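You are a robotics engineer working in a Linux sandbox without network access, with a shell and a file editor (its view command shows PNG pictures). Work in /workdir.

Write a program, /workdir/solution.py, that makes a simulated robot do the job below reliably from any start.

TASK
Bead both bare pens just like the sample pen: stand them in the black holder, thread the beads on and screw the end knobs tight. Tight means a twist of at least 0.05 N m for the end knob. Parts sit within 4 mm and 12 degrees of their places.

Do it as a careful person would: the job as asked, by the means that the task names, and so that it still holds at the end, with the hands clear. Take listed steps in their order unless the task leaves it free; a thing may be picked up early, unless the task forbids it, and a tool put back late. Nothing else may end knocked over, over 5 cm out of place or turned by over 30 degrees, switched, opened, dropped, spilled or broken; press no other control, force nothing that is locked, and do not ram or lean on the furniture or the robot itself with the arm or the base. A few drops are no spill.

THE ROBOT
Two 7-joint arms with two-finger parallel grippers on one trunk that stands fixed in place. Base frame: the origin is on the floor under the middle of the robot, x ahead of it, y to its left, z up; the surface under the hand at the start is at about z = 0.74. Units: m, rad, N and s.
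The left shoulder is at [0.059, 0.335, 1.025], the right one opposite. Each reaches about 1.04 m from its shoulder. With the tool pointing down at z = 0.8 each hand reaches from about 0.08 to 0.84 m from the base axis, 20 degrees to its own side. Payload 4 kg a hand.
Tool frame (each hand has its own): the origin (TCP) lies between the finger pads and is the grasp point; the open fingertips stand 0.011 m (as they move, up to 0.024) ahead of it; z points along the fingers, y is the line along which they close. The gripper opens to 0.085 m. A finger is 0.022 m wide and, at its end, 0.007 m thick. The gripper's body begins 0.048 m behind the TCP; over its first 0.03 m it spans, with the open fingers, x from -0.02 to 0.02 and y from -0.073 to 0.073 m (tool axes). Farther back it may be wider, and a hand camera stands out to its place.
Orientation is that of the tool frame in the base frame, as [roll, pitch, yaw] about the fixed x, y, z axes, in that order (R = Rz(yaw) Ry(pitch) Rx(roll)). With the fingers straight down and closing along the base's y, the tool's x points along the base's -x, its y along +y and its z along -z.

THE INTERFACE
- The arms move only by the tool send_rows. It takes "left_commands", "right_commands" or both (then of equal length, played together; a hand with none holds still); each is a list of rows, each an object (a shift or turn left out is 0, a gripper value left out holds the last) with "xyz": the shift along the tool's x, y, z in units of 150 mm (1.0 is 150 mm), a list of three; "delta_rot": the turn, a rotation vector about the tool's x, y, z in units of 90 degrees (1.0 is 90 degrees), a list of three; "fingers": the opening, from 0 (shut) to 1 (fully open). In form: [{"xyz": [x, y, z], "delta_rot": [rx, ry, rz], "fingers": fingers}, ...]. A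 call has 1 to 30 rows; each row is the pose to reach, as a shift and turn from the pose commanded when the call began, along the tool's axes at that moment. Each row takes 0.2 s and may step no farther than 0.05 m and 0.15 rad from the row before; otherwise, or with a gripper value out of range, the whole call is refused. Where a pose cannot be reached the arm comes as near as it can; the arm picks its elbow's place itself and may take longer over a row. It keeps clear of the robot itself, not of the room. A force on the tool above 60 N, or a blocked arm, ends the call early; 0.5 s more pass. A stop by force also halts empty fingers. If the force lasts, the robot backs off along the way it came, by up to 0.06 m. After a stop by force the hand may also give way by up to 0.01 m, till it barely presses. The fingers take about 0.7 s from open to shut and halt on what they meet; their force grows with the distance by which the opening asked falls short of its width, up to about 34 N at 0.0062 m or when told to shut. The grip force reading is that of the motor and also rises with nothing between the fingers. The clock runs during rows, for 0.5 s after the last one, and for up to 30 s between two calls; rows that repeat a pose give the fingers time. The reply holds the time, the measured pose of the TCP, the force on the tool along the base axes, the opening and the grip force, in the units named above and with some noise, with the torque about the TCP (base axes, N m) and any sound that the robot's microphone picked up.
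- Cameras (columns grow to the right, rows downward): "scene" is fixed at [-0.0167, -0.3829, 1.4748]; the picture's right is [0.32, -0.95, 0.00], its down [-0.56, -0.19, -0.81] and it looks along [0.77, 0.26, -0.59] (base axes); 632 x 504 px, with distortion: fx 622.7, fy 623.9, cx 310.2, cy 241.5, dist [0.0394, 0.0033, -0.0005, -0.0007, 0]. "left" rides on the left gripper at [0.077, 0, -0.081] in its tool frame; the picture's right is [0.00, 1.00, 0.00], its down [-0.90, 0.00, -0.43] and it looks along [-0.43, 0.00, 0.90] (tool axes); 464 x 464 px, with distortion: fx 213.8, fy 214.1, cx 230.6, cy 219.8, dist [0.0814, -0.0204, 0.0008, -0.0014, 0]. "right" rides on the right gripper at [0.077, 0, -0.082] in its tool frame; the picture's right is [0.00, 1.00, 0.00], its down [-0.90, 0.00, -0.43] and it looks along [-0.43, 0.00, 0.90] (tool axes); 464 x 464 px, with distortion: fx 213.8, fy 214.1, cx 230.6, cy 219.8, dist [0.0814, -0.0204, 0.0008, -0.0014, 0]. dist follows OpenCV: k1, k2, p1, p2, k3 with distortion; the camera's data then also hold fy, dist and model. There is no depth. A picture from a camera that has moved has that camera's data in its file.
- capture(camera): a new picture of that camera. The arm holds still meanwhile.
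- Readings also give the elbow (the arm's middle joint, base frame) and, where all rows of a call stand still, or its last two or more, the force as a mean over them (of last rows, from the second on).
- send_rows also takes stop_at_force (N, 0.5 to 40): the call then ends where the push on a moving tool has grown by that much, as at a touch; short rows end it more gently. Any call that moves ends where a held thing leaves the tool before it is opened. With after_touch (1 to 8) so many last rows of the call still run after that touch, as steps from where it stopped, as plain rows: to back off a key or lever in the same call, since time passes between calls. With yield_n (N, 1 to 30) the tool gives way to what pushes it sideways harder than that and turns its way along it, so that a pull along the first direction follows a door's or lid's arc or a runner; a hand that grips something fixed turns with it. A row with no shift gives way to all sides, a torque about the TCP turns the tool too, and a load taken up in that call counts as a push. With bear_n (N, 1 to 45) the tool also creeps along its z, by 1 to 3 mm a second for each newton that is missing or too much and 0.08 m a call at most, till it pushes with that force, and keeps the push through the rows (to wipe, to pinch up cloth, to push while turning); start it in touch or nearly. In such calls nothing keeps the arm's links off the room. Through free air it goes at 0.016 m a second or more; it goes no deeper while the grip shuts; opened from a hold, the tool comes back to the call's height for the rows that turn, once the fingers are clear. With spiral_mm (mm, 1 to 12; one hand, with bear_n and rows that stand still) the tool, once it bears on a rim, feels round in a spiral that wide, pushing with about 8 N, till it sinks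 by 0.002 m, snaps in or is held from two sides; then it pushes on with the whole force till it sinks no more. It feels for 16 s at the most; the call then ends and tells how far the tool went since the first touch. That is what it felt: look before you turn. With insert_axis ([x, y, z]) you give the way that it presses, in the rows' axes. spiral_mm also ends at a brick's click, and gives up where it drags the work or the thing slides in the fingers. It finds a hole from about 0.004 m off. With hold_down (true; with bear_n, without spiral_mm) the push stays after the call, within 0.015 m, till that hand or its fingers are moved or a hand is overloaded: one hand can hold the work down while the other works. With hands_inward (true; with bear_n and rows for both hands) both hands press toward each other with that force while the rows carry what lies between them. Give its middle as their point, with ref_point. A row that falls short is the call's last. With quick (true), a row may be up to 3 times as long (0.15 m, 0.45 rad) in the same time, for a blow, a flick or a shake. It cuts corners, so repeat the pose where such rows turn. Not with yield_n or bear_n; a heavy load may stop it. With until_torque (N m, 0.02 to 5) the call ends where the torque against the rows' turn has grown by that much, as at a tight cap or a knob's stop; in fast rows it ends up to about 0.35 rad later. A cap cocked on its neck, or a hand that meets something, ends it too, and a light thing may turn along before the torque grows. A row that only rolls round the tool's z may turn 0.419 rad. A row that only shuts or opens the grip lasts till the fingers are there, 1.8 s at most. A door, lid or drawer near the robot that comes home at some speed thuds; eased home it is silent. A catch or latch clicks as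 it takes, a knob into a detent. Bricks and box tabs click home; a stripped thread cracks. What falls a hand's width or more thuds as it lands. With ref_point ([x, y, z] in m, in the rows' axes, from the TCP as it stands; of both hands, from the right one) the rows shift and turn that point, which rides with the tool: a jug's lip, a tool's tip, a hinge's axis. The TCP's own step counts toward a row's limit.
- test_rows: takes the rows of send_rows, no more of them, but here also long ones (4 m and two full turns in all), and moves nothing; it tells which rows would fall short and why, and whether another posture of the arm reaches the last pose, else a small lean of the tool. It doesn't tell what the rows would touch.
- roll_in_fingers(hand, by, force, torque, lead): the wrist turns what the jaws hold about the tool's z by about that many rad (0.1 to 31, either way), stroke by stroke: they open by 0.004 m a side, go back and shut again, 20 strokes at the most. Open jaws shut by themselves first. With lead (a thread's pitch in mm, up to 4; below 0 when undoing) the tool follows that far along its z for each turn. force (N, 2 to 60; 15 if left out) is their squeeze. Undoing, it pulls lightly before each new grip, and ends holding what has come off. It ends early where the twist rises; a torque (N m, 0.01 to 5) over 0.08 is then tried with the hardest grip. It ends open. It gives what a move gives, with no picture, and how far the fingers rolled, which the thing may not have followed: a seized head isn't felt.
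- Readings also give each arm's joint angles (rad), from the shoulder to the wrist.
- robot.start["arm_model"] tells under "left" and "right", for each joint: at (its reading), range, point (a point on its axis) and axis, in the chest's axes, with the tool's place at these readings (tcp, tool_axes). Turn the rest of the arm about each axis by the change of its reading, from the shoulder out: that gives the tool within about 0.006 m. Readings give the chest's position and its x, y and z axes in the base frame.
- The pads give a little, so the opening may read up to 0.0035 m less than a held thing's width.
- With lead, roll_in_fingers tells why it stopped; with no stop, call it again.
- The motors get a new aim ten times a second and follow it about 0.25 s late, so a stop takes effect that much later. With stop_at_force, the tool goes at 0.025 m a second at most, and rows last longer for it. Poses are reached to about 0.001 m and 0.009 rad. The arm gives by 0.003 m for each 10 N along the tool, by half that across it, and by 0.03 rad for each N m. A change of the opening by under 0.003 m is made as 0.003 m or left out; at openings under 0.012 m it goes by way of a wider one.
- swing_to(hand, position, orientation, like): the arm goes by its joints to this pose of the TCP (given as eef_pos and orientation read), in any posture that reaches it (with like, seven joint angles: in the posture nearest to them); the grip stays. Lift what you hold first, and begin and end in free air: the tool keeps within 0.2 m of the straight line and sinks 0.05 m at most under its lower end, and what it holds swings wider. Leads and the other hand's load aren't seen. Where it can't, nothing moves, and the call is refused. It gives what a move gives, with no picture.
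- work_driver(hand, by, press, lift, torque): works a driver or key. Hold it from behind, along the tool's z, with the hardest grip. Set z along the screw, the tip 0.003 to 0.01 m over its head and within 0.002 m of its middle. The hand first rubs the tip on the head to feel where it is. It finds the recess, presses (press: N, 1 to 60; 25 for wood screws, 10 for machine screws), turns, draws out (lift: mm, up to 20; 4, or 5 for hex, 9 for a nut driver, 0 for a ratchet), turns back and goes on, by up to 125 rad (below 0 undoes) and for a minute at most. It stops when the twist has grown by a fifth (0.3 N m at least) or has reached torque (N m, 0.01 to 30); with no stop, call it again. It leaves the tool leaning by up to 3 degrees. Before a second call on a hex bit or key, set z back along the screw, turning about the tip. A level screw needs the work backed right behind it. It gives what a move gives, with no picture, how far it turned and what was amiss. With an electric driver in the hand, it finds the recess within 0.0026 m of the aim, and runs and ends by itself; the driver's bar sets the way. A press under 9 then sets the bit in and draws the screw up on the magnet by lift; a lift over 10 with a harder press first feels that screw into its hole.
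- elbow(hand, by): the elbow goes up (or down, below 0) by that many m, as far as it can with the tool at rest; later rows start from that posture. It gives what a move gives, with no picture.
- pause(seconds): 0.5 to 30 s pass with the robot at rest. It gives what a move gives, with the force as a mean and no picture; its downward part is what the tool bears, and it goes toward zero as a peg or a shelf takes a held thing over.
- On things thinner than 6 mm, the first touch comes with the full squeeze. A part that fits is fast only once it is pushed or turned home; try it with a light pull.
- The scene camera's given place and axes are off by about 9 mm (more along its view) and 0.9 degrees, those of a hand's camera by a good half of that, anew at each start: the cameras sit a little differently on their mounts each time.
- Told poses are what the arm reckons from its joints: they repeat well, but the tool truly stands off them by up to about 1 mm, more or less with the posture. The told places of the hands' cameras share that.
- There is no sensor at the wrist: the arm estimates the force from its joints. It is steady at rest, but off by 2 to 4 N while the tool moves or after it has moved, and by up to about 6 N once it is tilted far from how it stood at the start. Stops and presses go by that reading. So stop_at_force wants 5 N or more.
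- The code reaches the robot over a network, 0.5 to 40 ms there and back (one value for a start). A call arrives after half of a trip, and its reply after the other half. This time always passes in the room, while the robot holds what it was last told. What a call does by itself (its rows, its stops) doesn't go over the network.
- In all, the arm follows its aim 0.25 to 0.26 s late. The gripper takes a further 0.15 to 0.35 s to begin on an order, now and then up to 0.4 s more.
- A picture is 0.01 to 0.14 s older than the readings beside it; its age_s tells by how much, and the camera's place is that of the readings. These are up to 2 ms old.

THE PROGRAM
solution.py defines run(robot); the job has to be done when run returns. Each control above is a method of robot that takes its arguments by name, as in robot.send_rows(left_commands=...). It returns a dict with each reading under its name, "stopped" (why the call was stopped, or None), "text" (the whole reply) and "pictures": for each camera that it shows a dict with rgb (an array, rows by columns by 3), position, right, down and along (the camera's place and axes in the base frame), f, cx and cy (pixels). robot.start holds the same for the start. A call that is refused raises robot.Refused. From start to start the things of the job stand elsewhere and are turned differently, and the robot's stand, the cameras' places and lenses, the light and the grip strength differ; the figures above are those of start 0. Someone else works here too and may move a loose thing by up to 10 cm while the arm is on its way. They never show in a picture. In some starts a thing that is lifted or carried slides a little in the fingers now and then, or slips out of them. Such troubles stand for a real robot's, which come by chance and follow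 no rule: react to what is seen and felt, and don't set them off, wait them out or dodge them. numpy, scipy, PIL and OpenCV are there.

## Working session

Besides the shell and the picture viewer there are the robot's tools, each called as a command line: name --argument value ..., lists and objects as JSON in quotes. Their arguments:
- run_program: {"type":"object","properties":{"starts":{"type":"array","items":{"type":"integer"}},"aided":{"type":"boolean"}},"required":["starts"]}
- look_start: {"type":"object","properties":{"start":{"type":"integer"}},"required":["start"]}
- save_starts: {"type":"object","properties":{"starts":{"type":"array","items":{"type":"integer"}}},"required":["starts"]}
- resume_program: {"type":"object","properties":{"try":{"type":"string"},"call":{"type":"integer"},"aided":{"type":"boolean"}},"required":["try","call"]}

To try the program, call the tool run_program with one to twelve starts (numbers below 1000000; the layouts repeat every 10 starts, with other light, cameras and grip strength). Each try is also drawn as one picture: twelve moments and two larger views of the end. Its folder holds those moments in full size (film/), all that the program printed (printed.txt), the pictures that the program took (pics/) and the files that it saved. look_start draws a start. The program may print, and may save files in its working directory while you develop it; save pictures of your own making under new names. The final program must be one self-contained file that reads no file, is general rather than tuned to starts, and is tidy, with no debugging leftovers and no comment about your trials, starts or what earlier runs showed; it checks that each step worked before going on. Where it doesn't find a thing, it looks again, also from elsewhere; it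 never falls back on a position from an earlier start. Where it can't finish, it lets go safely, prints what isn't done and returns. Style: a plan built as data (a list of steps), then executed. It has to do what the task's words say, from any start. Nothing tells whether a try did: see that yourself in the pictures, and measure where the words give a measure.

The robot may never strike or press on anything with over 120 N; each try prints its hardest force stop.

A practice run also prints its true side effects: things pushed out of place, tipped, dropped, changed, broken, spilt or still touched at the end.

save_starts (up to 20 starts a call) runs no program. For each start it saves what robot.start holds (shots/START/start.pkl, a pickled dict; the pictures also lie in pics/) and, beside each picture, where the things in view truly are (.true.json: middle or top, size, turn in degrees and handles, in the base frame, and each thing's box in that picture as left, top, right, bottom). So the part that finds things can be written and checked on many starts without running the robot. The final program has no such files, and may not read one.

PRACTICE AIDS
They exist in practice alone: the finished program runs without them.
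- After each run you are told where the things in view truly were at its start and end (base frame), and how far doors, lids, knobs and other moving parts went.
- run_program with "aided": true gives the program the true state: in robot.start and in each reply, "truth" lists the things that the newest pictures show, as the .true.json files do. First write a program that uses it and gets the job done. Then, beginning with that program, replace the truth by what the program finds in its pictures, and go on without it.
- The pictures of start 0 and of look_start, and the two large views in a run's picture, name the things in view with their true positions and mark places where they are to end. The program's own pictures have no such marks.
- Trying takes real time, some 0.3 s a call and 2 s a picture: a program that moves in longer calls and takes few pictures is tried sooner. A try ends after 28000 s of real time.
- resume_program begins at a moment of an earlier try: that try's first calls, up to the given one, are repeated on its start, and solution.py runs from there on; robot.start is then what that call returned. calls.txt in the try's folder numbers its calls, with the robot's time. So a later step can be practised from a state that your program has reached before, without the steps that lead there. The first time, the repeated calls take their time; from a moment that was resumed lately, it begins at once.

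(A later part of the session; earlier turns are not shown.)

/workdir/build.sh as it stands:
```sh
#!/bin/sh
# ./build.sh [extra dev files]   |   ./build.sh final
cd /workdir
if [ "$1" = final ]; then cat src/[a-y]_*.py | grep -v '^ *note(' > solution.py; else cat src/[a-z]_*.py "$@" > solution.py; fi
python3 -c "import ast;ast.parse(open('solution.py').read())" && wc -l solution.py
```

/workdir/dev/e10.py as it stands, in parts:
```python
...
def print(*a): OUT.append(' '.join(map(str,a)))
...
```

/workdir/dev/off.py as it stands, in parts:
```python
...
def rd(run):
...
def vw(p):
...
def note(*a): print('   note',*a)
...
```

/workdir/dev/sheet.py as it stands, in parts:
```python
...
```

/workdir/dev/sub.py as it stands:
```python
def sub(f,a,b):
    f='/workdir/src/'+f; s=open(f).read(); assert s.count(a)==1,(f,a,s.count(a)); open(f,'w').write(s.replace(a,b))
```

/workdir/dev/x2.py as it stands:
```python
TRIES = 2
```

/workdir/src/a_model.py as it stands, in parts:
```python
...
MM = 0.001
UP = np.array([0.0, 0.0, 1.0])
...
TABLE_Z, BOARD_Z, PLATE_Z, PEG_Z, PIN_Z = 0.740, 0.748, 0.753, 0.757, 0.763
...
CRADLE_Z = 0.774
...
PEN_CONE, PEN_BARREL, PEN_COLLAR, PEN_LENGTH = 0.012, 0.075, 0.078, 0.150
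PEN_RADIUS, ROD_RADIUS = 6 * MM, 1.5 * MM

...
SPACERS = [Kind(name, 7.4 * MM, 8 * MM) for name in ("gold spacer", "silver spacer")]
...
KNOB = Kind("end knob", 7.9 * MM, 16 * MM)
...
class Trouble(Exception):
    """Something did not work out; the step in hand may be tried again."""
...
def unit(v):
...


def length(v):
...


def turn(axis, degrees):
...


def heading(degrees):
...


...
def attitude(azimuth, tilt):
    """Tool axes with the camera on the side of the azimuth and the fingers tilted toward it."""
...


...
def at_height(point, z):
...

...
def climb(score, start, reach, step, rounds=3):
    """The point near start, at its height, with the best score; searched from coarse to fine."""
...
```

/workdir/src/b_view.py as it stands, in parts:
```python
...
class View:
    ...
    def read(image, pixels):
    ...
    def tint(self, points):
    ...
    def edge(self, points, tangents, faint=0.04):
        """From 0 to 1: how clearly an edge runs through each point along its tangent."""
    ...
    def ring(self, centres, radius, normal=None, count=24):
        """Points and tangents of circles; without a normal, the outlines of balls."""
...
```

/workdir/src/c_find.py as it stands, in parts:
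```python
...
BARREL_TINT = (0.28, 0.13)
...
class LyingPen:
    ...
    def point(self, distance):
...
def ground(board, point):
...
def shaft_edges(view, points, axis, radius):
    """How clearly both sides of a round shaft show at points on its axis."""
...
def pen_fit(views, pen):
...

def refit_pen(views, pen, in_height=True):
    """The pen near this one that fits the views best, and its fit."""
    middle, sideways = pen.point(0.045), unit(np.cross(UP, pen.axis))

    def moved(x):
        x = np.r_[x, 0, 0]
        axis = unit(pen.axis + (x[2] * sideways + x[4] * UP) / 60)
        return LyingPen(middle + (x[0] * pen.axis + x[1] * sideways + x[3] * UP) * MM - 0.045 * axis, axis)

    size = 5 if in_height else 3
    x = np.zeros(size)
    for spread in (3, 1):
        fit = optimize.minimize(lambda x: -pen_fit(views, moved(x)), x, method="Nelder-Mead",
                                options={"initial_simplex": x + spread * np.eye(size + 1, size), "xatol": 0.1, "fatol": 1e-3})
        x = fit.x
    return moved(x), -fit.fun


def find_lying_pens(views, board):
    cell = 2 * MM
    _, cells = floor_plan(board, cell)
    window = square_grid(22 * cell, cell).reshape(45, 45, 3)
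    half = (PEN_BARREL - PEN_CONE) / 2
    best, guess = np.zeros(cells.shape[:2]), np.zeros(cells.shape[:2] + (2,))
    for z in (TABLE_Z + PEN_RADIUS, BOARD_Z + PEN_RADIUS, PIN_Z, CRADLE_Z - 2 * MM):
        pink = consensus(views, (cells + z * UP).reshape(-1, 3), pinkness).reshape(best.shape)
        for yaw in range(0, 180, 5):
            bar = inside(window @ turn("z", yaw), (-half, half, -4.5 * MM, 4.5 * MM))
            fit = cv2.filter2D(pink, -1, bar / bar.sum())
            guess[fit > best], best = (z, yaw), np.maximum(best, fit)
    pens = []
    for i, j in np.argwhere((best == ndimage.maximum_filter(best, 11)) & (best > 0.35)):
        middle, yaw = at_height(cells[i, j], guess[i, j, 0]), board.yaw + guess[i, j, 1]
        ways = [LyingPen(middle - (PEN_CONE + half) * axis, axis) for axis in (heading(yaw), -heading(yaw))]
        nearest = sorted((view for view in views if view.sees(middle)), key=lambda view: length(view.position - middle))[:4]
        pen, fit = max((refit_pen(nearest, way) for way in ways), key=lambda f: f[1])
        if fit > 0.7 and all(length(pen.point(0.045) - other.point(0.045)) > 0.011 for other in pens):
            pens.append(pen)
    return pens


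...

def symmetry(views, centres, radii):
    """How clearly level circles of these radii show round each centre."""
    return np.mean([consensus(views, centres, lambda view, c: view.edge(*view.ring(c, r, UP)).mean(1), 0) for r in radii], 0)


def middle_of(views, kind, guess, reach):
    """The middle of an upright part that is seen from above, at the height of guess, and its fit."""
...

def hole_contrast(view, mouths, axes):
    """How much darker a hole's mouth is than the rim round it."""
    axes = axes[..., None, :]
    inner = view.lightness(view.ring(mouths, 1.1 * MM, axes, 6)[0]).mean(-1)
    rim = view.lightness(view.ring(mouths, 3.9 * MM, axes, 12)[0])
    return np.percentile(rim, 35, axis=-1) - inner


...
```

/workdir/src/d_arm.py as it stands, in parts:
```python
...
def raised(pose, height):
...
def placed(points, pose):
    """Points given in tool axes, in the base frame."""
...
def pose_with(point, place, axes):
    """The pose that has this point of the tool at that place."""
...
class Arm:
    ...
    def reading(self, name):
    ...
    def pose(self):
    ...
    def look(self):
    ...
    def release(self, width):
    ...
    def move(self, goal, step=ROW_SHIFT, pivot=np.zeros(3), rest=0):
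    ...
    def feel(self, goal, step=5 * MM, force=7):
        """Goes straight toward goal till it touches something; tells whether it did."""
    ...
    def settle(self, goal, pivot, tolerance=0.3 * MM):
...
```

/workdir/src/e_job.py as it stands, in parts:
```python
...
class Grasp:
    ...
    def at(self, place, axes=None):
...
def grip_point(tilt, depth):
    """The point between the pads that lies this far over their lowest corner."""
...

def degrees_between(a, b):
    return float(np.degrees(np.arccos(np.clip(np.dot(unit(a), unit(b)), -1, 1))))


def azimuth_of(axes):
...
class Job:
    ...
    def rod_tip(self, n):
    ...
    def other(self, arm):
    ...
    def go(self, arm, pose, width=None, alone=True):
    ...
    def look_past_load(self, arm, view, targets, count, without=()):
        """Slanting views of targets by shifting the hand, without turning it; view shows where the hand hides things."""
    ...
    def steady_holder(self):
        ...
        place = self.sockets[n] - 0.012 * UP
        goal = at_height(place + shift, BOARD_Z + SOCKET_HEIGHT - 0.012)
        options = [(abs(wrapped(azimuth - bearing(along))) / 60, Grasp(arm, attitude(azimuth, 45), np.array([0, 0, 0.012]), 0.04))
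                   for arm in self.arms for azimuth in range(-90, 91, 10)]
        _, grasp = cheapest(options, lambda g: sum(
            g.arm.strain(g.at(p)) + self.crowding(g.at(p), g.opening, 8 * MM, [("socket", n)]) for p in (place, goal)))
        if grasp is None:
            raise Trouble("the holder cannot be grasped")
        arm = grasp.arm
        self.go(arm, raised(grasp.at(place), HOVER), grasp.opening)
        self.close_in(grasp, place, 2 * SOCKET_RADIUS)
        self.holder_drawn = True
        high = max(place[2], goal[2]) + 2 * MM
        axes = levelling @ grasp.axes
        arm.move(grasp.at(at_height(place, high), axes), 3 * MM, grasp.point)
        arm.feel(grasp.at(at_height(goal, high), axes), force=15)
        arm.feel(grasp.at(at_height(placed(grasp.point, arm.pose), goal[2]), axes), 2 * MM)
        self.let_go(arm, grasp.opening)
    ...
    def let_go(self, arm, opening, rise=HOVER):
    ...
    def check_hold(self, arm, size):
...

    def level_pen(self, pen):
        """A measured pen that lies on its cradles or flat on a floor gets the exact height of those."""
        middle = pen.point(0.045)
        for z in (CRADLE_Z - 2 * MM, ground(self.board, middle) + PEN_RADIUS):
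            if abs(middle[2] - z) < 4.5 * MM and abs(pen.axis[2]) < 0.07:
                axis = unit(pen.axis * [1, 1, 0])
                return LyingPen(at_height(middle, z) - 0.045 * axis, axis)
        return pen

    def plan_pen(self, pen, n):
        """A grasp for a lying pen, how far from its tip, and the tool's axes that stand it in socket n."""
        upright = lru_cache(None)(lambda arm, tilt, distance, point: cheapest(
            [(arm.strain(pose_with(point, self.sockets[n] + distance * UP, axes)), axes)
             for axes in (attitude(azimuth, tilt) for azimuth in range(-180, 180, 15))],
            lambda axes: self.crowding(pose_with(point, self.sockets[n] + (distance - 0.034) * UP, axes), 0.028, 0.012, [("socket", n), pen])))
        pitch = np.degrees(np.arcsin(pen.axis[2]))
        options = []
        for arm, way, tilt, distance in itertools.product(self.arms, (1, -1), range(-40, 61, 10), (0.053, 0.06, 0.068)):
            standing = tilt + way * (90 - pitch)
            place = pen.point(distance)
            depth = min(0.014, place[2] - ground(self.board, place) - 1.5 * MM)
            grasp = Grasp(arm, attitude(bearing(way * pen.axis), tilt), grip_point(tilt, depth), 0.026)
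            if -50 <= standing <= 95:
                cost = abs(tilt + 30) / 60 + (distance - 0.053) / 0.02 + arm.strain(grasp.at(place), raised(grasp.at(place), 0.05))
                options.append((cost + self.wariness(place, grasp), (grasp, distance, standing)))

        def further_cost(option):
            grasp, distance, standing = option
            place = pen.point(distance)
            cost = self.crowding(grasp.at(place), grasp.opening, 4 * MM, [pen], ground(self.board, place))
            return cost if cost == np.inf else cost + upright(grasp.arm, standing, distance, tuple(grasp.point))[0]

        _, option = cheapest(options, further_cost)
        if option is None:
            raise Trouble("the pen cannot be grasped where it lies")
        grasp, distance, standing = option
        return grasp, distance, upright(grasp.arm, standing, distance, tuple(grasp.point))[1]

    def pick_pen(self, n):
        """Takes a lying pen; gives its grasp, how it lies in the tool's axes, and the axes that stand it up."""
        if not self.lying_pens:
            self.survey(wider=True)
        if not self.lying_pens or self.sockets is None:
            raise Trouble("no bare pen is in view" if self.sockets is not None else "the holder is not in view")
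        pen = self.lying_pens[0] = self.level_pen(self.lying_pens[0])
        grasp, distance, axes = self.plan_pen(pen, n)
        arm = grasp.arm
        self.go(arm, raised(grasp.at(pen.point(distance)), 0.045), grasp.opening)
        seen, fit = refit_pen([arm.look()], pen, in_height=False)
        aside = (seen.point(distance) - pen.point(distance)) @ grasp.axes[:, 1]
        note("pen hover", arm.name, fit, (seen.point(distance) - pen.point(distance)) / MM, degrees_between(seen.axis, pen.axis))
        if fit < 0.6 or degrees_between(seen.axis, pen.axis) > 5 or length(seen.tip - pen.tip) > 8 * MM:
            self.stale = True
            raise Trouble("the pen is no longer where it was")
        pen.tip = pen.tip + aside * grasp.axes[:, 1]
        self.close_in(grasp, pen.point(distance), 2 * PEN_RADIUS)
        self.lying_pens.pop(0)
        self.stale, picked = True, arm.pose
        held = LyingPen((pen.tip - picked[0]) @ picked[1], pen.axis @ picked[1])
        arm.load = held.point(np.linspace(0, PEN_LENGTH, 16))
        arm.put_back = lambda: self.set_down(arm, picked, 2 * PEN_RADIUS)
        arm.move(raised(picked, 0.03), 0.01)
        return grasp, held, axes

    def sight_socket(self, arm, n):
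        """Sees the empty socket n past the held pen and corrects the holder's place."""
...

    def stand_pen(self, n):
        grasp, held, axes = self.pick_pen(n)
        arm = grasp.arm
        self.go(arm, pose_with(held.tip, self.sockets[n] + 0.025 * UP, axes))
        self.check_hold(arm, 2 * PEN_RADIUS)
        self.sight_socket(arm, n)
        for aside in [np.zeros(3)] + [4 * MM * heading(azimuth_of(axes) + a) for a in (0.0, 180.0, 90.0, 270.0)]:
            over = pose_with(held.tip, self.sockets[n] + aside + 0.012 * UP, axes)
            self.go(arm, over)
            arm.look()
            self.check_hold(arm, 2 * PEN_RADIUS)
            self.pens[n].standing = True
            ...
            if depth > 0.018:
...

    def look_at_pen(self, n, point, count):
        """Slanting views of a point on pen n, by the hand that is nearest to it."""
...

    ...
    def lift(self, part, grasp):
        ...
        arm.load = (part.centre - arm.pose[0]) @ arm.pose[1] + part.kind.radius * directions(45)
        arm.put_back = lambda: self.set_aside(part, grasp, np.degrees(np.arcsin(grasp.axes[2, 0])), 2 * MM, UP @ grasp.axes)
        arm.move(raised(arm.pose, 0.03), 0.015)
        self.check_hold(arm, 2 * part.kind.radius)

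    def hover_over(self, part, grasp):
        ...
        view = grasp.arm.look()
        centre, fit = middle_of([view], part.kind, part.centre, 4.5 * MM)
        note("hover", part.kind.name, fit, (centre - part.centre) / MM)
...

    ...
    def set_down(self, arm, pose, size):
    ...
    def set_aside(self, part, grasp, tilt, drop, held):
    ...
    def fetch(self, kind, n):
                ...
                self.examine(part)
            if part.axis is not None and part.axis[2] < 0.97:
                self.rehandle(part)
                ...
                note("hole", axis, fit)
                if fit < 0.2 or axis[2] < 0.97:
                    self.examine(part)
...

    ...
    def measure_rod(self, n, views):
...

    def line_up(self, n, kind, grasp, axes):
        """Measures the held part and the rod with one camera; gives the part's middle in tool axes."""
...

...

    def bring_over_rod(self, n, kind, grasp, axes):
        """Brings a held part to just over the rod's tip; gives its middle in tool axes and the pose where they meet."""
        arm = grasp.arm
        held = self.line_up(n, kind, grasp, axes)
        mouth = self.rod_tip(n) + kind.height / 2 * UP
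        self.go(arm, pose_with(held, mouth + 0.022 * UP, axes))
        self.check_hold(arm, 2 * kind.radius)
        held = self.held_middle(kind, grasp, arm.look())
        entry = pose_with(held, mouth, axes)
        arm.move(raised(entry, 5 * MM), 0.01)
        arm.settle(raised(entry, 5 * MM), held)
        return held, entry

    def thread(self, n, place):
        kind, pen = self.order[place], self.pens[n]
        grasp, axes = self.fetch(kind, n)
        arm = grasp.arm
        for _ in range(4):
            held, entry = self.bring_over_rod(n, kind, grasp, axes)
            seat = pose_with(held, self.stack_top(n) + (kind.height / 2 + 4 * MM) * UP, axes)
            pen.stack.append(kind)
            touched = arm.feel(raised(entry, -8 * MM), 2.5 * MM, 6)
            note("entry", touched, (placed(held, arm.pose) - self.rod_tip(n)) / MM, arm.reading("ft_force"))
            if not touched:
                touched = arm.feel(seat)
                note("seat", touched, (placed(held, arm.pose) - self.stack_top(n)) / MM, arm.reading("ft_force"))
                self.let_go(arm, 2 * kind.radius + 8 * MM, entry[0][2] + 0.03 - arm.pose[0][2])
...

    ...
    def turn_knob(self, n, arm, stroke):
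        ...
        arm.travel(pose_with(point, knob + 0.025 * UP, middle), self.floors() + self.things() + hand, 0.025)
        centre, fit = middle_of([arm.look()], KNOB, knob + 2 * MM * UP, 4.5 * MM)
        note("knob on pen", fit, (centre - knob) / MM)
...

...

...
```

View /workdir/v/s.png

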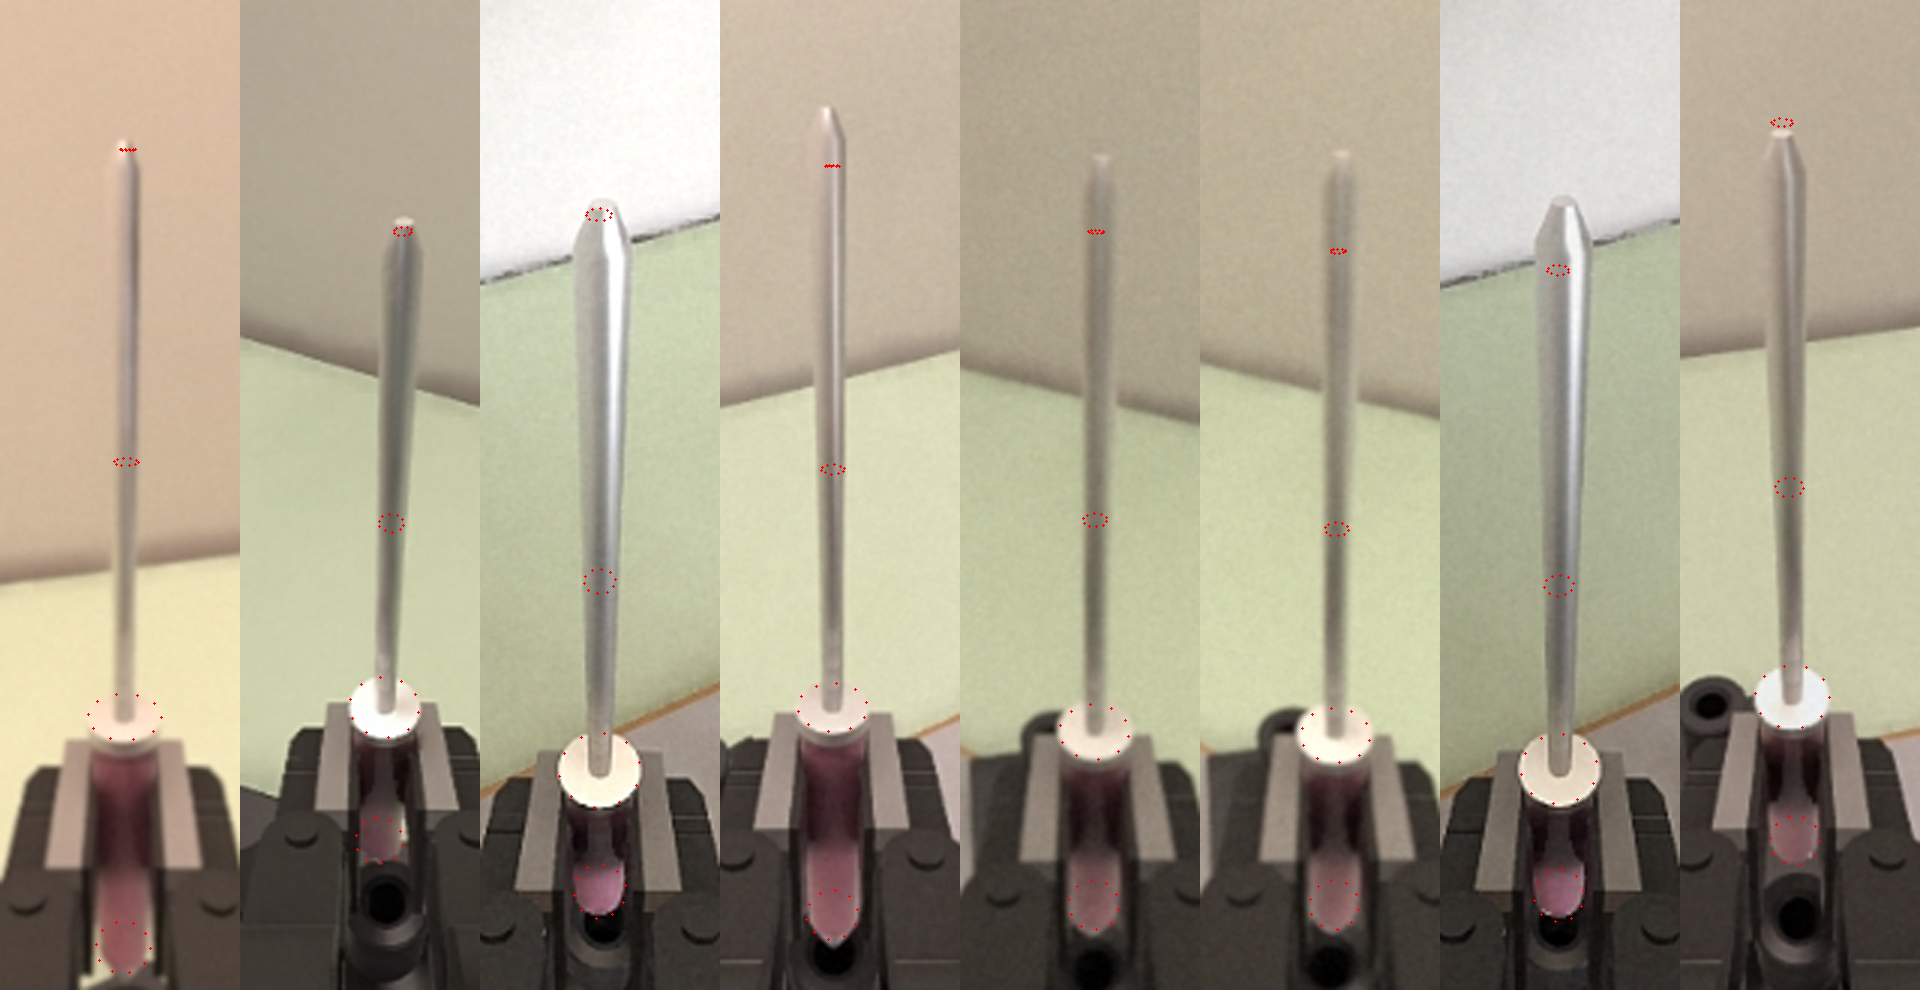

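```bash
cd /workdir; python3 - <<'E'
exec(open('dev/sub.py').read())
s=open('src/c_find.py').read()
a=s.index("def refit_pen("); b=s.index("def find_lying_pens")
s=s[:a]+'''def held_pen_fit(view, pen):
    """How well the rod, its end, the collar and the barrel's end show where a pen in the fingers would have them."""
    rod = pen.point(np.linspace(PEN_COLLAR + 6 * MM, PEN_LENGTH - 6 * MM, 16))
    end = pen.point(PEN_LENGTH + np.array([-11, -8, -6, -4, -3, -1, 0, 2, 4, 7]) * MM)
    near = unit(np.cross(pen.axis, np.cross(view.position - pen.tip, pen.axis)))
    red = view.tint(pen.point(PEN_CONE + np.array([9, 6, 3, -3, -6, -9]) * MM) + PEN_RADIUS * near)[:, 0]
    return (shaft_edges(view, rod, pen.axis, ROD_RADIUS).mean()
            + shaft_edges(view, end, pen.axis, ROD_RADIUS) @ np.repeat([1, -1], 5) / 5
            + view.edge(*view.ring(pen.point(PEN_COLLAR), PEN_RADIUS, pen.axis)).mean()
            + np.clip(red / BARREL_TINT[0], 0, 1) @ np.repeat([1, -1], 3) / 4)


def refit_pen(fit, pen, sideways, starts):
    """The pen near this one with the best fit, and that fit.

    Each start holds a shift along the pen, a shift and a turn sideways and, where those are free
    too, a shift and a turn the third way, in mm and degrees.
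    """
    middle, third = pen.point(0.05), np.cross(pen.axis, sideways)

    def moved(x):
        x = np.r_[x, 0, 0]
        axis = unit(pen.axis + np.radians(x[2]) * sideways + np.radians(x[4]) * third)
        return LyingPen(middle + (x[0] * pen.axis + x[1] * sideways + x[3] * third) * MM - 0.05 * axis, axis)

    x = np.array(max(starts, key=lambda x: fit(moved(x))), float)
    for spread in (3, 1):
        x = optimize.minimize(lambda x: -fit(moved(x)), x, method="Nelder-Mead", options={
            "initial_simplex": x + spread * np.eye(len(x) + 1, len(x)), "xatol": 0.1, "fatol": 1e-3}).x
    return moved(x), fit(moved(x))


def refit_lying_pen(views, pen, in_height=True):
    return refit_pen(lambda p: pen_fit(views, p), pen, unit(np.cross(UP, pen.axis)), [np.zeros(5 if in_height else 3)])


def refit_held_pen(view, pen):
    starts = itertools.product(range(-12, 7, 2), [0], [0], range(-4, 5, 2), range(-15, 16, 3))
    return refit_pen(lambda p: held_pen_fit(view, p), pen, view.pose[1][:, 1], starts)


'''+s[b:]
s=s.replace("(refit_pen(nearest, way)","(refit_lying_pen(nearest, way)")
a=s.index("def symmetry("); b=s.index("def hole_contrast")
s=s[:a]+'''def circles(view, centres, radii):
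    """How clearly level circles of these radii show round each centre."""
    return np.mean([view.edge(*view.ring(centres, radius, UP), faint=0.02).mean(1) for radius in radii], 0)


def outline(view, kind, centres):
    return view.edge(*view.ring(centres, kind.radius, count=32)).mean(1)


def upright_fit(view, kind, centres):
    """How well an upright part shows at each centre to a camera that stands over it."""
    if kind is KNOB:
        return outline(view, kind, centres) + 2 * circles(view, centres + 5 * MM * UP, np.linspace(1.5, 6.5, 6) * MM)
    half = kind.height / 2 * UP
    return (outline(view, kind, centres) + circles(view, centres - half, [HOLE_RADIUS]) / 2
            + circles(view, centres + half, HOLE_RADIUS + np.linspace(0, 2.1, 4) * MM))


'''+s[b:]
s=s.replace("LyingPen","PenPose")
open('src/c_find.py','w').write(s)
sub('a_model.py',"PEN_RADIUS, ROD_RADIUS = 6 * MM, 1.5 * MM","PEN_RADIUS, ROD_RADIUS, HOLE_RADIUS = 6 * MM, 1.5 * MM, 2.25 * MM")
s=open('src/e_job.py').read().replace("LyingPen","PenPose")
a=s.index("    def level_pen"); b=s.index("    def plan_pen")
s=s[:a]+'''    def level_pen(self, pen):
        """A measured pen that lies on its cradles or flat on a floor gets the exact height of those."""
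        middle = pen.point(0.045)
        z = min((CRADLE_Z - 2 * MM, ground(self.board, middle) + PEN_RADIUS), key=lambda z: abs(middle[2] - z))
        if abs(middle[2] - z) > (8 if z > PIN_Z else 4.5) * MM or abs(pen.axis[2]) > 0.1:
            return pen
        axis = unit(pen.axis * [1, 1, 0])
        return PenPose(at_height(middle, z) - 0.045 * axis, axis)

'''+s[b:]
s=s.replace("refit_pen([arm.look()], pen, in_height=False)","refit_lying_pen([arm.look()], pen, in_height=False)")
s=s.replace("length(seen.tip - pen.tip) > 8 * MM:","length(seen.tip - pen.tip) > 12 * MM:")
a=s.index("    def stand_pen"); b=s.index("    def look_at_pen")
s=s[:a]+'''    def pen_in_hand(self, arm, held):
        """How the pen is now seen to lie in the tool's axes."""
        self.check_hold(arm, 2 * PEN_RADIUS)
        view = arm.look()
        position, axes = view.pose
        seen, fit = refit_held_pen(view, PenPose(placed(held.tip, view.pose), axes @ held.axis))
        note("pen held", fit, ((seen.tip - position) @ axes - held.tip) / MM, degrees_between(seen.axis @ axes, held.axis))
        return PenPose((seen.tip - position) @ axes, unit(seen.axis @ axes * [1, 0, 1])) if fit > 1.2 else held

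    def stand_pen(self, n):
        grasp, held, axes = self.pick_pen(n)
        arm, azimuth = grasp.arm, azimuth_of(axes)

        def upright_over(place):
            return pose_with(held.tip, place, attitude(azimuth, np.degrees(np.arctan2(held.axis[0], -held.axis[2]))))

        self.go(arm, upright_over(self.sockets[n] + 0.03 * UP))
        self.check_hold(arm, 2 * PEN_RADIUS)
        self.sight_socket(arm, n)
        self.go(arm, upright_over(self.sockets[n] + 0.025 * UP))
        for aside in [np.zeros(3)] + [3 * MM * heading(azimuth + a) for a in (180.0, 0.0, 90.0, 270.0)]:
            held = self.pen_in_hand(arm, held)
            over = upright_over(self.sockets[n] + aside + 0.01 * UP)
            arm.move(over, 0.01, held.tip, rest=1)
            self.pens[n].standing = True
            touched = arm.feel(raised(over, -0.01 - 0.034), force=12)
            depth = self.sockets[n][2] - placed(held.tip, arm.pose)[2]
            note("pen in", touched, depth, arm.reading("ft_force"))
            if depth > PEN_CONE + 3 * MM:
                arm.release(2 * PEN_RADIUS + 3 * MM)
                self.let_go(arm, grasp.opening, 0.12)
                self.stale = False
                return
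            arm.move(raised(over, 0.01), 0.01)
            self.pens[n].standing = False
        raise Trouble("the pen does not go into its socket")

'''+s[b:]
s=s.replace("""        arm.put_back = lambda: self.set_aside(part, grasp, np.degrees(np.arcsin(grasp.axes[2, 0])), 2 * MM, UP @ grasp.axes)
        arm.move(raised(arm.pose, 0.03), 0.015)
""","""        arm.put_back = lambda: self.set_down(arm, picked, 2 * part.kind.radius)
        arm.move(raised(picked, 0.03), 0.015)
""").replace("""        arm = grasp.arm
        arm.load = (part.centre""","""        arm, picked = grasp.arm, grasp.arm.pose
        arm.load = (part.centre""")
s=s.replace("centre, fit = middle_of([view], part.kind, part.centre, 4.5 * MM)","centre, fit = climb(lambda c: outline(view, part.kind, c), part.centre, 4.5 * MM, 0.75 * MM)")
s=s.replace("if fit < 0.2 or axis[2] < 0.97:","if fit < 0.15 or not is_upright(kind, axis):").replace("part.axis is not None and part.axis[2] < 0.97:","part.axis is not None and not is_upright(kind, part.axis):")
a=s.index("    def line_up"); b=s.index("    def thread")
s=s[:a]+'''    def bring_over_rod(self, n, kind, grasp, axes):
        """Measures the held part and the rod with one camera and brings the one just over the other.

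        Gives the part's middle in tool axes and the pose in which the two meet.
        """
        arm = grasp.arm
        self.go(arm, grasp.at(self.rod_tip(n) + 0.035 * UP, axes))
        self.check_hold(arm, 2 * kind.radius)
        views = self.look_past_load(arm, arm.look(), [self.rod_tip(n), self.rod_tip(n) - 0.02 * UP], 3, [self.pens[n]])
        if self.measure_rod(n, views) < 0.25:
            self.stale = self.holder_lost = True
            raise Trouble("the pen is no longer where it was")
        mouth = self.rod_tip(n) + kind.height / 2 * UP
        self.go(arm, grasp.at(mouth + 0.022 * UP, axes))
        self.check_hold(arm, 2 * kind.radius)
        views.append(arm.look())
        shift, fit = climb(lambda d: np.mean([upright_fit(view, kind, placed(grasp.point, view.pose) + d) for view in views], 0),
                           np.zeros(3), 4.5 * MM, 0.75 * MM)
        note("held", round(fit, 2), turn("z", -azimuth_of(axes)) @ shift / MM)
        held = grasp.point + shift @ axes
        entry = pose_with(held, mouth, axes)
        arm.move(raised(entry, 5 * MM), 0.01)
        arm.settle(raised(entry, 5 * MM), held)
        return held, entry

'''+s[b:]
s=s.replace("centre, fit = middle_of([arm.look()], KNOB, knob + 2 * MM * UP, 4.5 * MM)","view = arm.look()\n        centre, fit = climb(lambda c: upright_fit(view, KNOB, c), knob + 2 * MM * UP, 4.5 * MM, 0.75 * MM)")
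s=s.replace("def degrees_between","def is_upright(kind, axis):\n    return axis[2] > (0.85 if kind in SPACERS else 0.96)\n\n\ndef degrees_between")
open('src/e_job.py','w').write(s)
E
grep -n "outline" src/*.py | grep -v "outline(view\|def outline" | cut -c1-150
cat > dev/t21.py <<'E'
exec(open('/workdir/dev/off.py').read())
for r in sorted(glob.glob('runs/02[123]_start*')):
    L=rd(r[5:])
    for i,p in enumerate(L):
        if 'held' in p and p['tag'].endswith('sight_socket'):
            v=vw(p); tilt=np.degrees(np.arcsin(v.pose[1][2,0])); G=grip_point(tilt-90,.014)
            pen=PenPose(placed(G,v.pose)-.053*UP,UP); t0=time.time(); q,f=refit_held_pen(v,pen)
            print(r[5:],i,round(tilt),round(f,2),'err',(q.point(.075)-v.pose[0])@v.pose[1]/MM-p['held'][1],'tilt',round(degrees_between(q.axis,UP),1),p['held'][2],round(time.time()-t0,1))
E
python3 dev/t21.py
```

```text
src/a_model.py:20:# Heights are in the base frame; outlines (x0, x1, y0, y1) are in the frame of the work board.
src/a_model.py:152:    def prism(self, outline, top):
src/a_model.py:153:        x0, x1, y0, y1 = outline
src/a_model.py:162:def inside(points, outline, margin=0.0):
src/a_model.py:163:    x0, x1, y0, y1 = outline
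src/b_view.py:91:        """Points and tangents of circles; without a normal, the outlines of balls."""
src/b_view.py:172:        outline = np.array([np.linspace(a, b, 6) for a, b in FINGER_OUTLINE]) * [1, side, 1] * MM @ axes.T + position
src/b_view.py:173:        pixels = view.pixel(outline)
src/b_view.py:182:        middle = outline.mean((0, 1))
src/c_find.py:60:    """How well an outline of this radius shows all the way round each centre."""
src/c_find.py:119:    outline = (-HOLDER_HALF[0], HOLDER_HALF[0], -HOLDER_HALF[1], HOLDER_HALF[1])
src/c_find.py:122:        plate, rim = (inside(window @ turn("z", yaw), outline, margin) for margin in (0, 0.012))
src/e_job.py:99:            outline = (-HOLDER_HALF[0], HOLDER_HALF[0], -HOLDER_HALF[1], HOLDER_HALF[1])
src/e_job.py:100:            prisms.append(frame.prism(outline, self.sockets[:, 2].max() - SOCKET_HEIGHT + HOLDER_PLATE))
021_start0 26 80 2.03 err [-0.038 -0.232  1.855] tilt 0.4 0 0.5
021_start0 42 74 2.5 err [ 0.114 -0.841 -0.904] tilt 4.9 4 0.5
021_start0 58 80 2.01 err [0.779 0.118 1.403] tilt 0.7 1 0.5
021_start0 74 64 1.92 err [-0.581 -0.067  7.434] tilt 0.4 4 0.6
021_start0 90 80 2.05 err [ 0.296 -0.399  1.626] tilt 1.0 1 0.6
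021_start3 26 70 2.13 err [-2.87  -1.431  5.244] tilt 2.0 0 0.6
021_start3 42 60 2.46 err [ 1.355 -0.862 -0.343] tilt 0.4 0 0.6
021_start6 53 70 2.13 err [-0.071 -0.452 -0.661] tilt 1.5 0 0.5
021_start6 69 70 2.01 err [-0.87  -1.021  0.546] tilt 6.1 6 0.5
021_start6 85 70 2.15 err [-0.317 -0.788 -0.336] tilt 4.1 5 0.6
021_start6 116 60 2.05 err [-2.186 -1.029  2.369] tilt 1.7 2 0.6
021_start9 29 80 1.88 err [-0.993  0.538  0.464] tilt 0.3 0 0.6
021_start9 45 70 2.05 err [-0.458  0.974  0.473] tilt 0.9 0 0.5
021_start9 61 80 2.01 err [-0.486  1.003  0.467] tilt 0.7 0 0.6
021_start9 77 80 1.97 err [-0.681  1.001 -0.505] tilt 1.0 0 0.6
021_start9 93 70 2.05 err [ 0.048  1.289 -0.09 ] tilt 1.8 1 0.6
022_start0 26 80 2.07 err [ 0.029 -0.334  2.126] tilt 0.1 0 0.6
022_start0 42 80 2.1 err [ 0.291 -0.17   1.216] tilt 1.9 2 0.5
022_start3 26 60 2.4 err [ 1.285 -1.048  0.533] tilt 0.6 0 0.5
022_start3 34 63 2.38 err [ 0.719 -1.204 -0.438] tilt 2.7 2 0.6
022_start3 50 62 2.31 err [ 0.223 -1.072 -0.453] tilt 1.7 2 0.6
022_start6 53 64 2.13 err [-1.211 -1.133  2.459] tilt 3.6 4 0.6
022_start6 69 70 2.22 err [-0.821 -1.678  0.478] tilt 0.6 0 0.6
022_start9 29 80 1.98 err [-0.999  1.384  0.848] tilt 0.6 0 0.6
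022_start9 45 70 1.94 err [-0.529  0.923  0.556] tilt 1.0 0 0.6
023_start0 26 80 2.09 err [0.54  0.193 1.332] tilt 0.9 1 0.7
023_start0 34 80 1.86 err [ 4.89  -0.042 11.525] tilt 15.1 0 0.5
023_start9 29 80 1.96 err [-0.958  1.233  0.527] tilt 1.0 0 0.6
023_start9 36 72 2.12 err [ 1.482 -0.156 -0.245] tilt 3.2 2 0.6
```

```bash
cd /workdir; python3 - <<'E'
exec(open('dev/sub.py').read())
for f in ('c_find.py','e_job.py'):
    s=open('src/'+f).read().replace("outline(view","outline_fit(view"); open('src/'+f,'w').write(s)
sub('c_find.py','''    x = np.array(max(starts, key=lambda x: fit(moved(x))), float)
    for spread in (3, 1):
        x = optimize.minimize(lambda x: -fit(moved(x)), x, method="Nelder-Mead", options={
            "initial_simplex": x + spread * np.eye(len(x) + 1, len(x)), "xatol": 0.1, "fatol": 1e-3}).x
    return moved(x), fit(moved(x))
''','''    def refined(x):
        for spread in (3, 1):
            x = optimize.minimize(lambda x: -fit(moved(x)), x, method="Nelder-Mead", options={
                "initial_simplex": x + spread * np.eye(len(x) + 1, len(x)), "xatol": 0.1, "fatol": 1e-3}).x
        return moved(x)

    best = max(map(refined, sorted(map(np.array, starts), key=lambda x: -fit(moved(x)))[:6]), key=fit)
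    return best, fit(best)
''')
sub('c_find.py',"range(-12, 7, 2), [0], [0], range(-4, 5, 2), range(-15, 16, 3))","range(-12, 7, 2), (-1.2, 0, 1.2), [0], range(-4, 5, 2), range(-15, 16, 3))")
E
python3 dev/t21.py | cut -c1-80
```

```text
021_start0 26 80 2.03 err [-0.028 -0.207  1.915] tilt 0.3 0 2.3
021_start0 42 74 2.5 err [ 0.071 -0.894 -0.945] tilt 4.9 4 2.2
021_start0 58 80 2.01 err [-0.003  0.095  2.635] tilt 0.8 1 2.1
021_start0 74 64 2.39 err [-0.171 -0.447 -0.52 ] tilt 4.6 4 2.3
021_start0 90 80 2.06 err [-0.16  -0.487  1.823] tilt 1.3 1 2.1
021_start3 26 70 2.5 err [ 0.569 -1.067 -0.386] tilt 0.5 0 2.2
021_start3 42 60 2.48 err [ 0.574 -0.927  0.849] tilt 0.0 0 2.2
021_start6 53 70 2.16 err [-1.032 -0.524  1.316] tilt 1.1 0 2.1
021_start6 69 70 2.06 err [-0.322 -1.004 -0.719] tilt 5.5 6 2.3
021_start6 85 70 2.16 err [-0.328 -0.746 -0.248] tilt 4.3 5 2.3
021_start6 116 60 2.11 err [-2.443 -1.355  3.582] tilt 2.6 2 2.3
021_start9 29 80 1.91 err [-0.349  0.47  -0.441] tilt 1.0 0 2.3
021_start9 45 70 2.05 err [-0.458  0.974  0.473] tilt 0.9 0 2.2
021_start9 61 80 2.01 err [-0.486  1.003  0.467] tilt 0.7 0 2.1
021_start9 77 80 1.99 err [-0.742  0.929 -0.608] tilt 0.2 0 2.2
021_start9 93 70 2.05 err [-0.193  1.273  0.583] tilt 1.6 1 2.3
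022_start0 26 80 2.07 err [ 0.029 -0.334  2.126] tilt 0.1 0 2.2
022_start0 42 80 2.1 err [ 0.272 -0.181  1.246] tilt 1.9 2 2.3
022_start3 26 60 2.46 err [ 0.481 -1.061  1.584] tilt 0.8 0 2.3
022_start3 34 63 2.4 err [ 0.502 -1.073 -0.221] tilt 1.7 2 2.3
022_start3 50 62 2.32 err [-0.211 -1.232  0.224] tilt 1.1 2 2.2
022_start6 53 64 2.14 err [-0.258 -1.084  0.768] tilt 4.1 4 2.2
022_start6 69 70 2.22 err [-0.831 -1.662  0.51 ] tilt 0.5 0 2.2
022_start9 29 80 1.98 err [-0.999  1.384  0.848] tilt 0.6 0 2.2
022_start9 45 70 1.94 err [-0.464  0.826  0.423] tilt 1.1 0 2.2
023_start0 26 80 2.09 err [0.514 0.164 1.248] tilt 0.8 1 2.3
023_start0 34 80 2.3 err [-0.107 -0.837 -0.881] tilt 1.0 0 2.1
023_start9 29 80 1.97 err [-0.756  1.232  0.105] tilt 1.3 0 2.1
023_start9 36 72 2.13 err [ 0.868 -0.317  0.574] tilt 2.9 2 2.2
```

```bash
cd /workdir; ./build.sh dev/x2.py; python3 -m pyflakes solution.py 2>/dev/null | head
```

```text
2040 solution.py
```

run_program --starts '[0,9,6]' --aided true

```text
start 0: the program ran to its end; ended at 724 s after 529 calls; force stops 0; side effects: none; picture: runs/024_start0/film.png
truly, at the start (base frame, m): pen holder middle [0.83, -0.025, 0.77], turned 100.0 degrees; bare pen middle [0.621, -0.008, 0.772], turned -2.0 degrees; purple rhinestone bead middle [0.765, 0.101, 0.756], turned 57.0 degrees; silver spacer middle [0.741, 0.217, 0.761], turned 178.0 degrees; pearl bead middle [0.653, -0.175, 0.761], turned 165.0 degrees; gold spacer middle [0.625, 0.122, 0.761], turned 178.0 degrees; teal rhinestone bead middle [0.611, -0.325, 0.748], turned 110.0 degrees; bare pen middle [0.675, -0.009, 0.772], turned -2.0 degrees; purple rhinestone bead middle [0.616, 0.296, 0.748], turned -53.0 degrees; silver spacer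 middle [0.727, -0.239, 0.761], turned 178.0 degrees; pearl bead middle [0.722, 0.088, 0.756], turned 131.0 degrees; gold spacer middle [0.671, -0.237, 0.761], turned 178.0 degrees; teal rhinestone bead middle [0.698, 0.177, 0.761], turned 93.0 degrees; end knob middle [0.687, -0.14, 0.761], turned 134.0 degrees; end knob middle [0.546, 0.083, 0.748], turned -150.0 degrees; pink rhinestone bead middle [0.684, 0.218, 0.765], turned 178.0 degrees
truly, at the end (base frame, m): pen holder middle [0.829, -0.025, 0.77], turned 100.0 degrees; bare pen middle [0.836, -0.065, 0.829], turned -13.0 degrees; purple rhinestone bead middle [0.82, 0.016, 0.84], turned 54.0 degrees; silver spacer middle [0.836, -0.065, 0.852], turned -173.0 degrees; pearl bead middle [0.819, 0.016, 0.865], turned 176.0 degrees; gold spacer middle [0.837, -0.065, 0.877], turned -165.0 degrees; teal rhinestone bead middle [0.837, -0.065, 0.889], turned 141.0 degrees; bare pen middle [0.82, 0.016, 0.829], turned 29.0 degrees; purple rhinestone bead middle [0.836, -0.065, 0.84], turned -26.0 degrees; silver spacer middle [0.819, 0.015, 0.852], turned 173.0 degrees; pearl bead middle [0.836, -0.065, 0.865], turned 77.0 degrees; gold spacer middle [0.818, 0.016, 0.877], turned -173.0 degrees; teal rhinestone bead middle [0.818, 0.017, 0.889], turned 72.0 degrees; end knob middle [0.686, -0.14, 0.761], turned 134.0 degrees; end knob middle [0.774, -0.047, 0.756], turned 119.0 degrees; pink rhinestone bead middle [0.684, 0.219, 0.765], turned 178.0 degrees
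The sample reads, from the collar up: purple bead, silver spacer, pearl bead, gold spacer, teal bead
screw the end knob of pen 1 tight: the knob is not between the fingers
screw the end knob of pen 1 tight: the knob is not between the fingers
Not done: screw the end knob of pen 1 tight; put the end knob on pen 2; screw the end knob of pen 2 tight; look both pens over
real 759

start 9: the program ran to its end; ended at 1400 s after 873 calls; force stops 0; side effects: none; picture: runs/024_start9/film.png
truly, at the start (base frame, m): pen holder middle [0.812, 0.082, 0.77], turned 42.0 degrees; bare pen middle [0.595, 0.075, 0.772], turned 0.0 degrees; purple rhinestone bead middle [0.699, 0.19, 0.761], turned 102.0 degrees; silver spacer middle [0.709, 0.303, 0.761], turned 180.0 degrees; pearl bead middle [0.535, -0.047, 0.748], turned -91.0 degrees; gold spacer middle [0.595, 0.205, 0.761], turned 180.0 degrees; teal rhinestone bead middle [0.66, -0.239, 0.748], turned -151.0 degrees; bare pen middle [0.65, 0.075, 0.772], turned 0.0 degrees; purple rhinestone bead middle [0.554, 0.368, 0.748], turned -80.0 degrees; silver spacer middle [0.709, -0.153, 0.761], turned 180.0 degrees; pearl bead middle [0.652, 0.205, 0.765], turned 180.0 degrees; gold spacer middle [0.652, -0.153, 0.761], turned 180.0 degrees; teal rhinestone bead middle [0.709, 0.254, 0.765], turned 180.0 degrees; end knob middle [0.814, -0.049, 0.756], turned 23.0 degrees; end knob middle [0.537, 0.297, 0.748], turned 127.0 degrees; black rhinestone bead middle [0.595, -0.055, 0.765], turned 180.0 degrees
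truly, at the end (base frame, m): pen holder middle [0.789, 0.079, 0.77], turned 40.0 degrees; bare pen middle [0.758, 0.052, 0.829], turned -63.0 degrees; purple rhinestone bead middle [0.821, 0.104, 0.84], turned 101.0 degrees; silver spacer middle [0.757, 0.051, 0.852], turned 35.0 degrees; pearl bead middle [0.821, 0.103, 0.865], turned -155.0 degrees; gold spacer middle [0.822, 0.103, 0.877], turned 113.0 degrees; teal rhinestone bead middle [0.757, 0.05, 0.889], turned 133.0 degrees; bare pen middle [0.821, 0.104, 0.829], turned -91.0 degrees; purple rhinestone bead middle [0.757, 0.052, 0.84], turned 158.0 degrees; silver spacer middle [0.821, 0.104, 0.852], turned 141.0 degrees; pearl bead middle [0.757, 0.05, 0.865], turned 64.0 degrees; gold spacer middle [0.757, 0.05, 0.877], turned 101.0 degrees; teal rhinestone bead middle [0.822, 0.103, 0.889], turned 113.0 degrees; end knob middle [0.822, 0.103, 0.905], turned -100.0 degrees; end knob middle [0.757, 0.049, 0.905], turned 82.0 degrees; pink rhinestone bead middle [0.652, 0.303, 0.765], turned 180.0 degrees
The sample reads, from the collar up: purple bead, silver spacer, pearl bead, gold spacer, teal bead
look both pens over: the beads on the pen cannot be told apart
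look both pens over: the beads on the pen cannot be told apart
Not done: look both pens over
real 2828

start 6: the program ran to its end; ended at 275 s after 179 calls; force stops 0; side effects: none; picture: runs/024_start6/film.png
truly, at the start (base frame, m): pen holder middle [0.812, 0.113, 0.77], turned -170.0 degrees; bare pen middle [0.586, 0.066, 0.772], turned -2.0 degrees; purple rhinestone bead middle [0.688, 0.153, 0.756], turned -176.0 degrees; silver spacer middle [0.707, 0.29, 0.761], turned 178.0 degrees; pearl bead middle [0.621, -0.038, 0.756], turned 152.0 degrees; gold spacer middle [0.59, 0.196, 0.761], turned 178.0 degrees; teal rhinestone bead middle [0.676, -0.232, 0.748], turned -44.0 degrees; bare pen middle [0.641, 0.064, 0.772], turned -2.0 degrees; purple rhinestone bead middle [0.608, 0.358, 0.748], turned 121.0 degrees; silver spacer middle [0.692, -0.166, 0.761], turned 178.0 degrees; pearl bead middle [0.647, 0.194, 0.765], turned 178.0 degrees; gold spacer middle [0.635, -0.164, 0.761], turned 178.0 degrees; teal rhinestone bead middle [0.685, 0.236, 0.761], turned -75.0 degrees; end knob middle [0.785, -0.037, 0.756], turned -3.0 degrees; end knob middle [0.535, 0.132, 0.748], turned 22.0 degrees; pink rhinestone bead middle [0.65, 0.292, 0.765], turned 178.0 degrees
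truly, at the end (base frame, m): pen holder middle [0.778, 0.113, 0.77], turned -175.0 degrees; bare pen middle [0.736, 0.109, 0.829], turned -27.0 degrees; purple rhinestone bead middle [0.688, 0.153, 0.756], turned -176.0 degrees; silver spacer middle [0.707, 0.29, 0.761], turned 178.0 degrees; pearl bead middle [0.621, -0.038, 0.756], turned 152.0 degrees; gold spacer middle [0.59, 0.196, 0.761], turned 178.0 degrees; teal rhinestone bead middle [0.676, -0.232, 0.748], turned -44.0 degrees; bare pen middle [0.816, 0.116, 0.829], turned 75.0 degrees; purple rhinestone bead middle [0.608, 0.358, 0.748], turned 121.0 degrees; silver spacer middle [0.692, -0.166, 0.761], turned 178.0 degrees; pearl bead middle [0.647, 0.194, 0.765], turned 178.0 degrees; gold spacer middle [0.635, -0.164, 0.761], turned 178.0 degrees; teal rhinestone bead middle [0.685, 0.236, 0.761], turned -75.0 degrees; end knob middle [0.785, -0.037, 0.756], turned -3.0 degrees; end knob middle [0.535, 0.132, 0.748], turned 22.0 degrees; pink rhinestone bead middle [0.65, 0.292, 0.765], turned 178.0 degrees
The sample reads, from the collar up: purple bead, silver spacer, pearl bead, gold spacer, teal bead
stand pen 2 in the holder: the holder is out of reach
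stand pen 2 in the holder: the holder is out of reach
Not done: stand pen 2 in the holder; thread part 1 onto pen 1; thread part 2 onto pen 1; thread part 3 onto pen 1; thread part 4 onto pen 1; thread part 5 onto pen 1; thread part 1 onto pen 2; thread part 2 onto pen 2; thread part 3 onto pen 2; thread part 4 onto pen 2; thread part 5 onto pen 2; put the end knob on pen 1; screw the end knob of pen 1 tight; put the end knob on pen 2; screw the end knob of pen 2 tight; look both pens over
real 226
```

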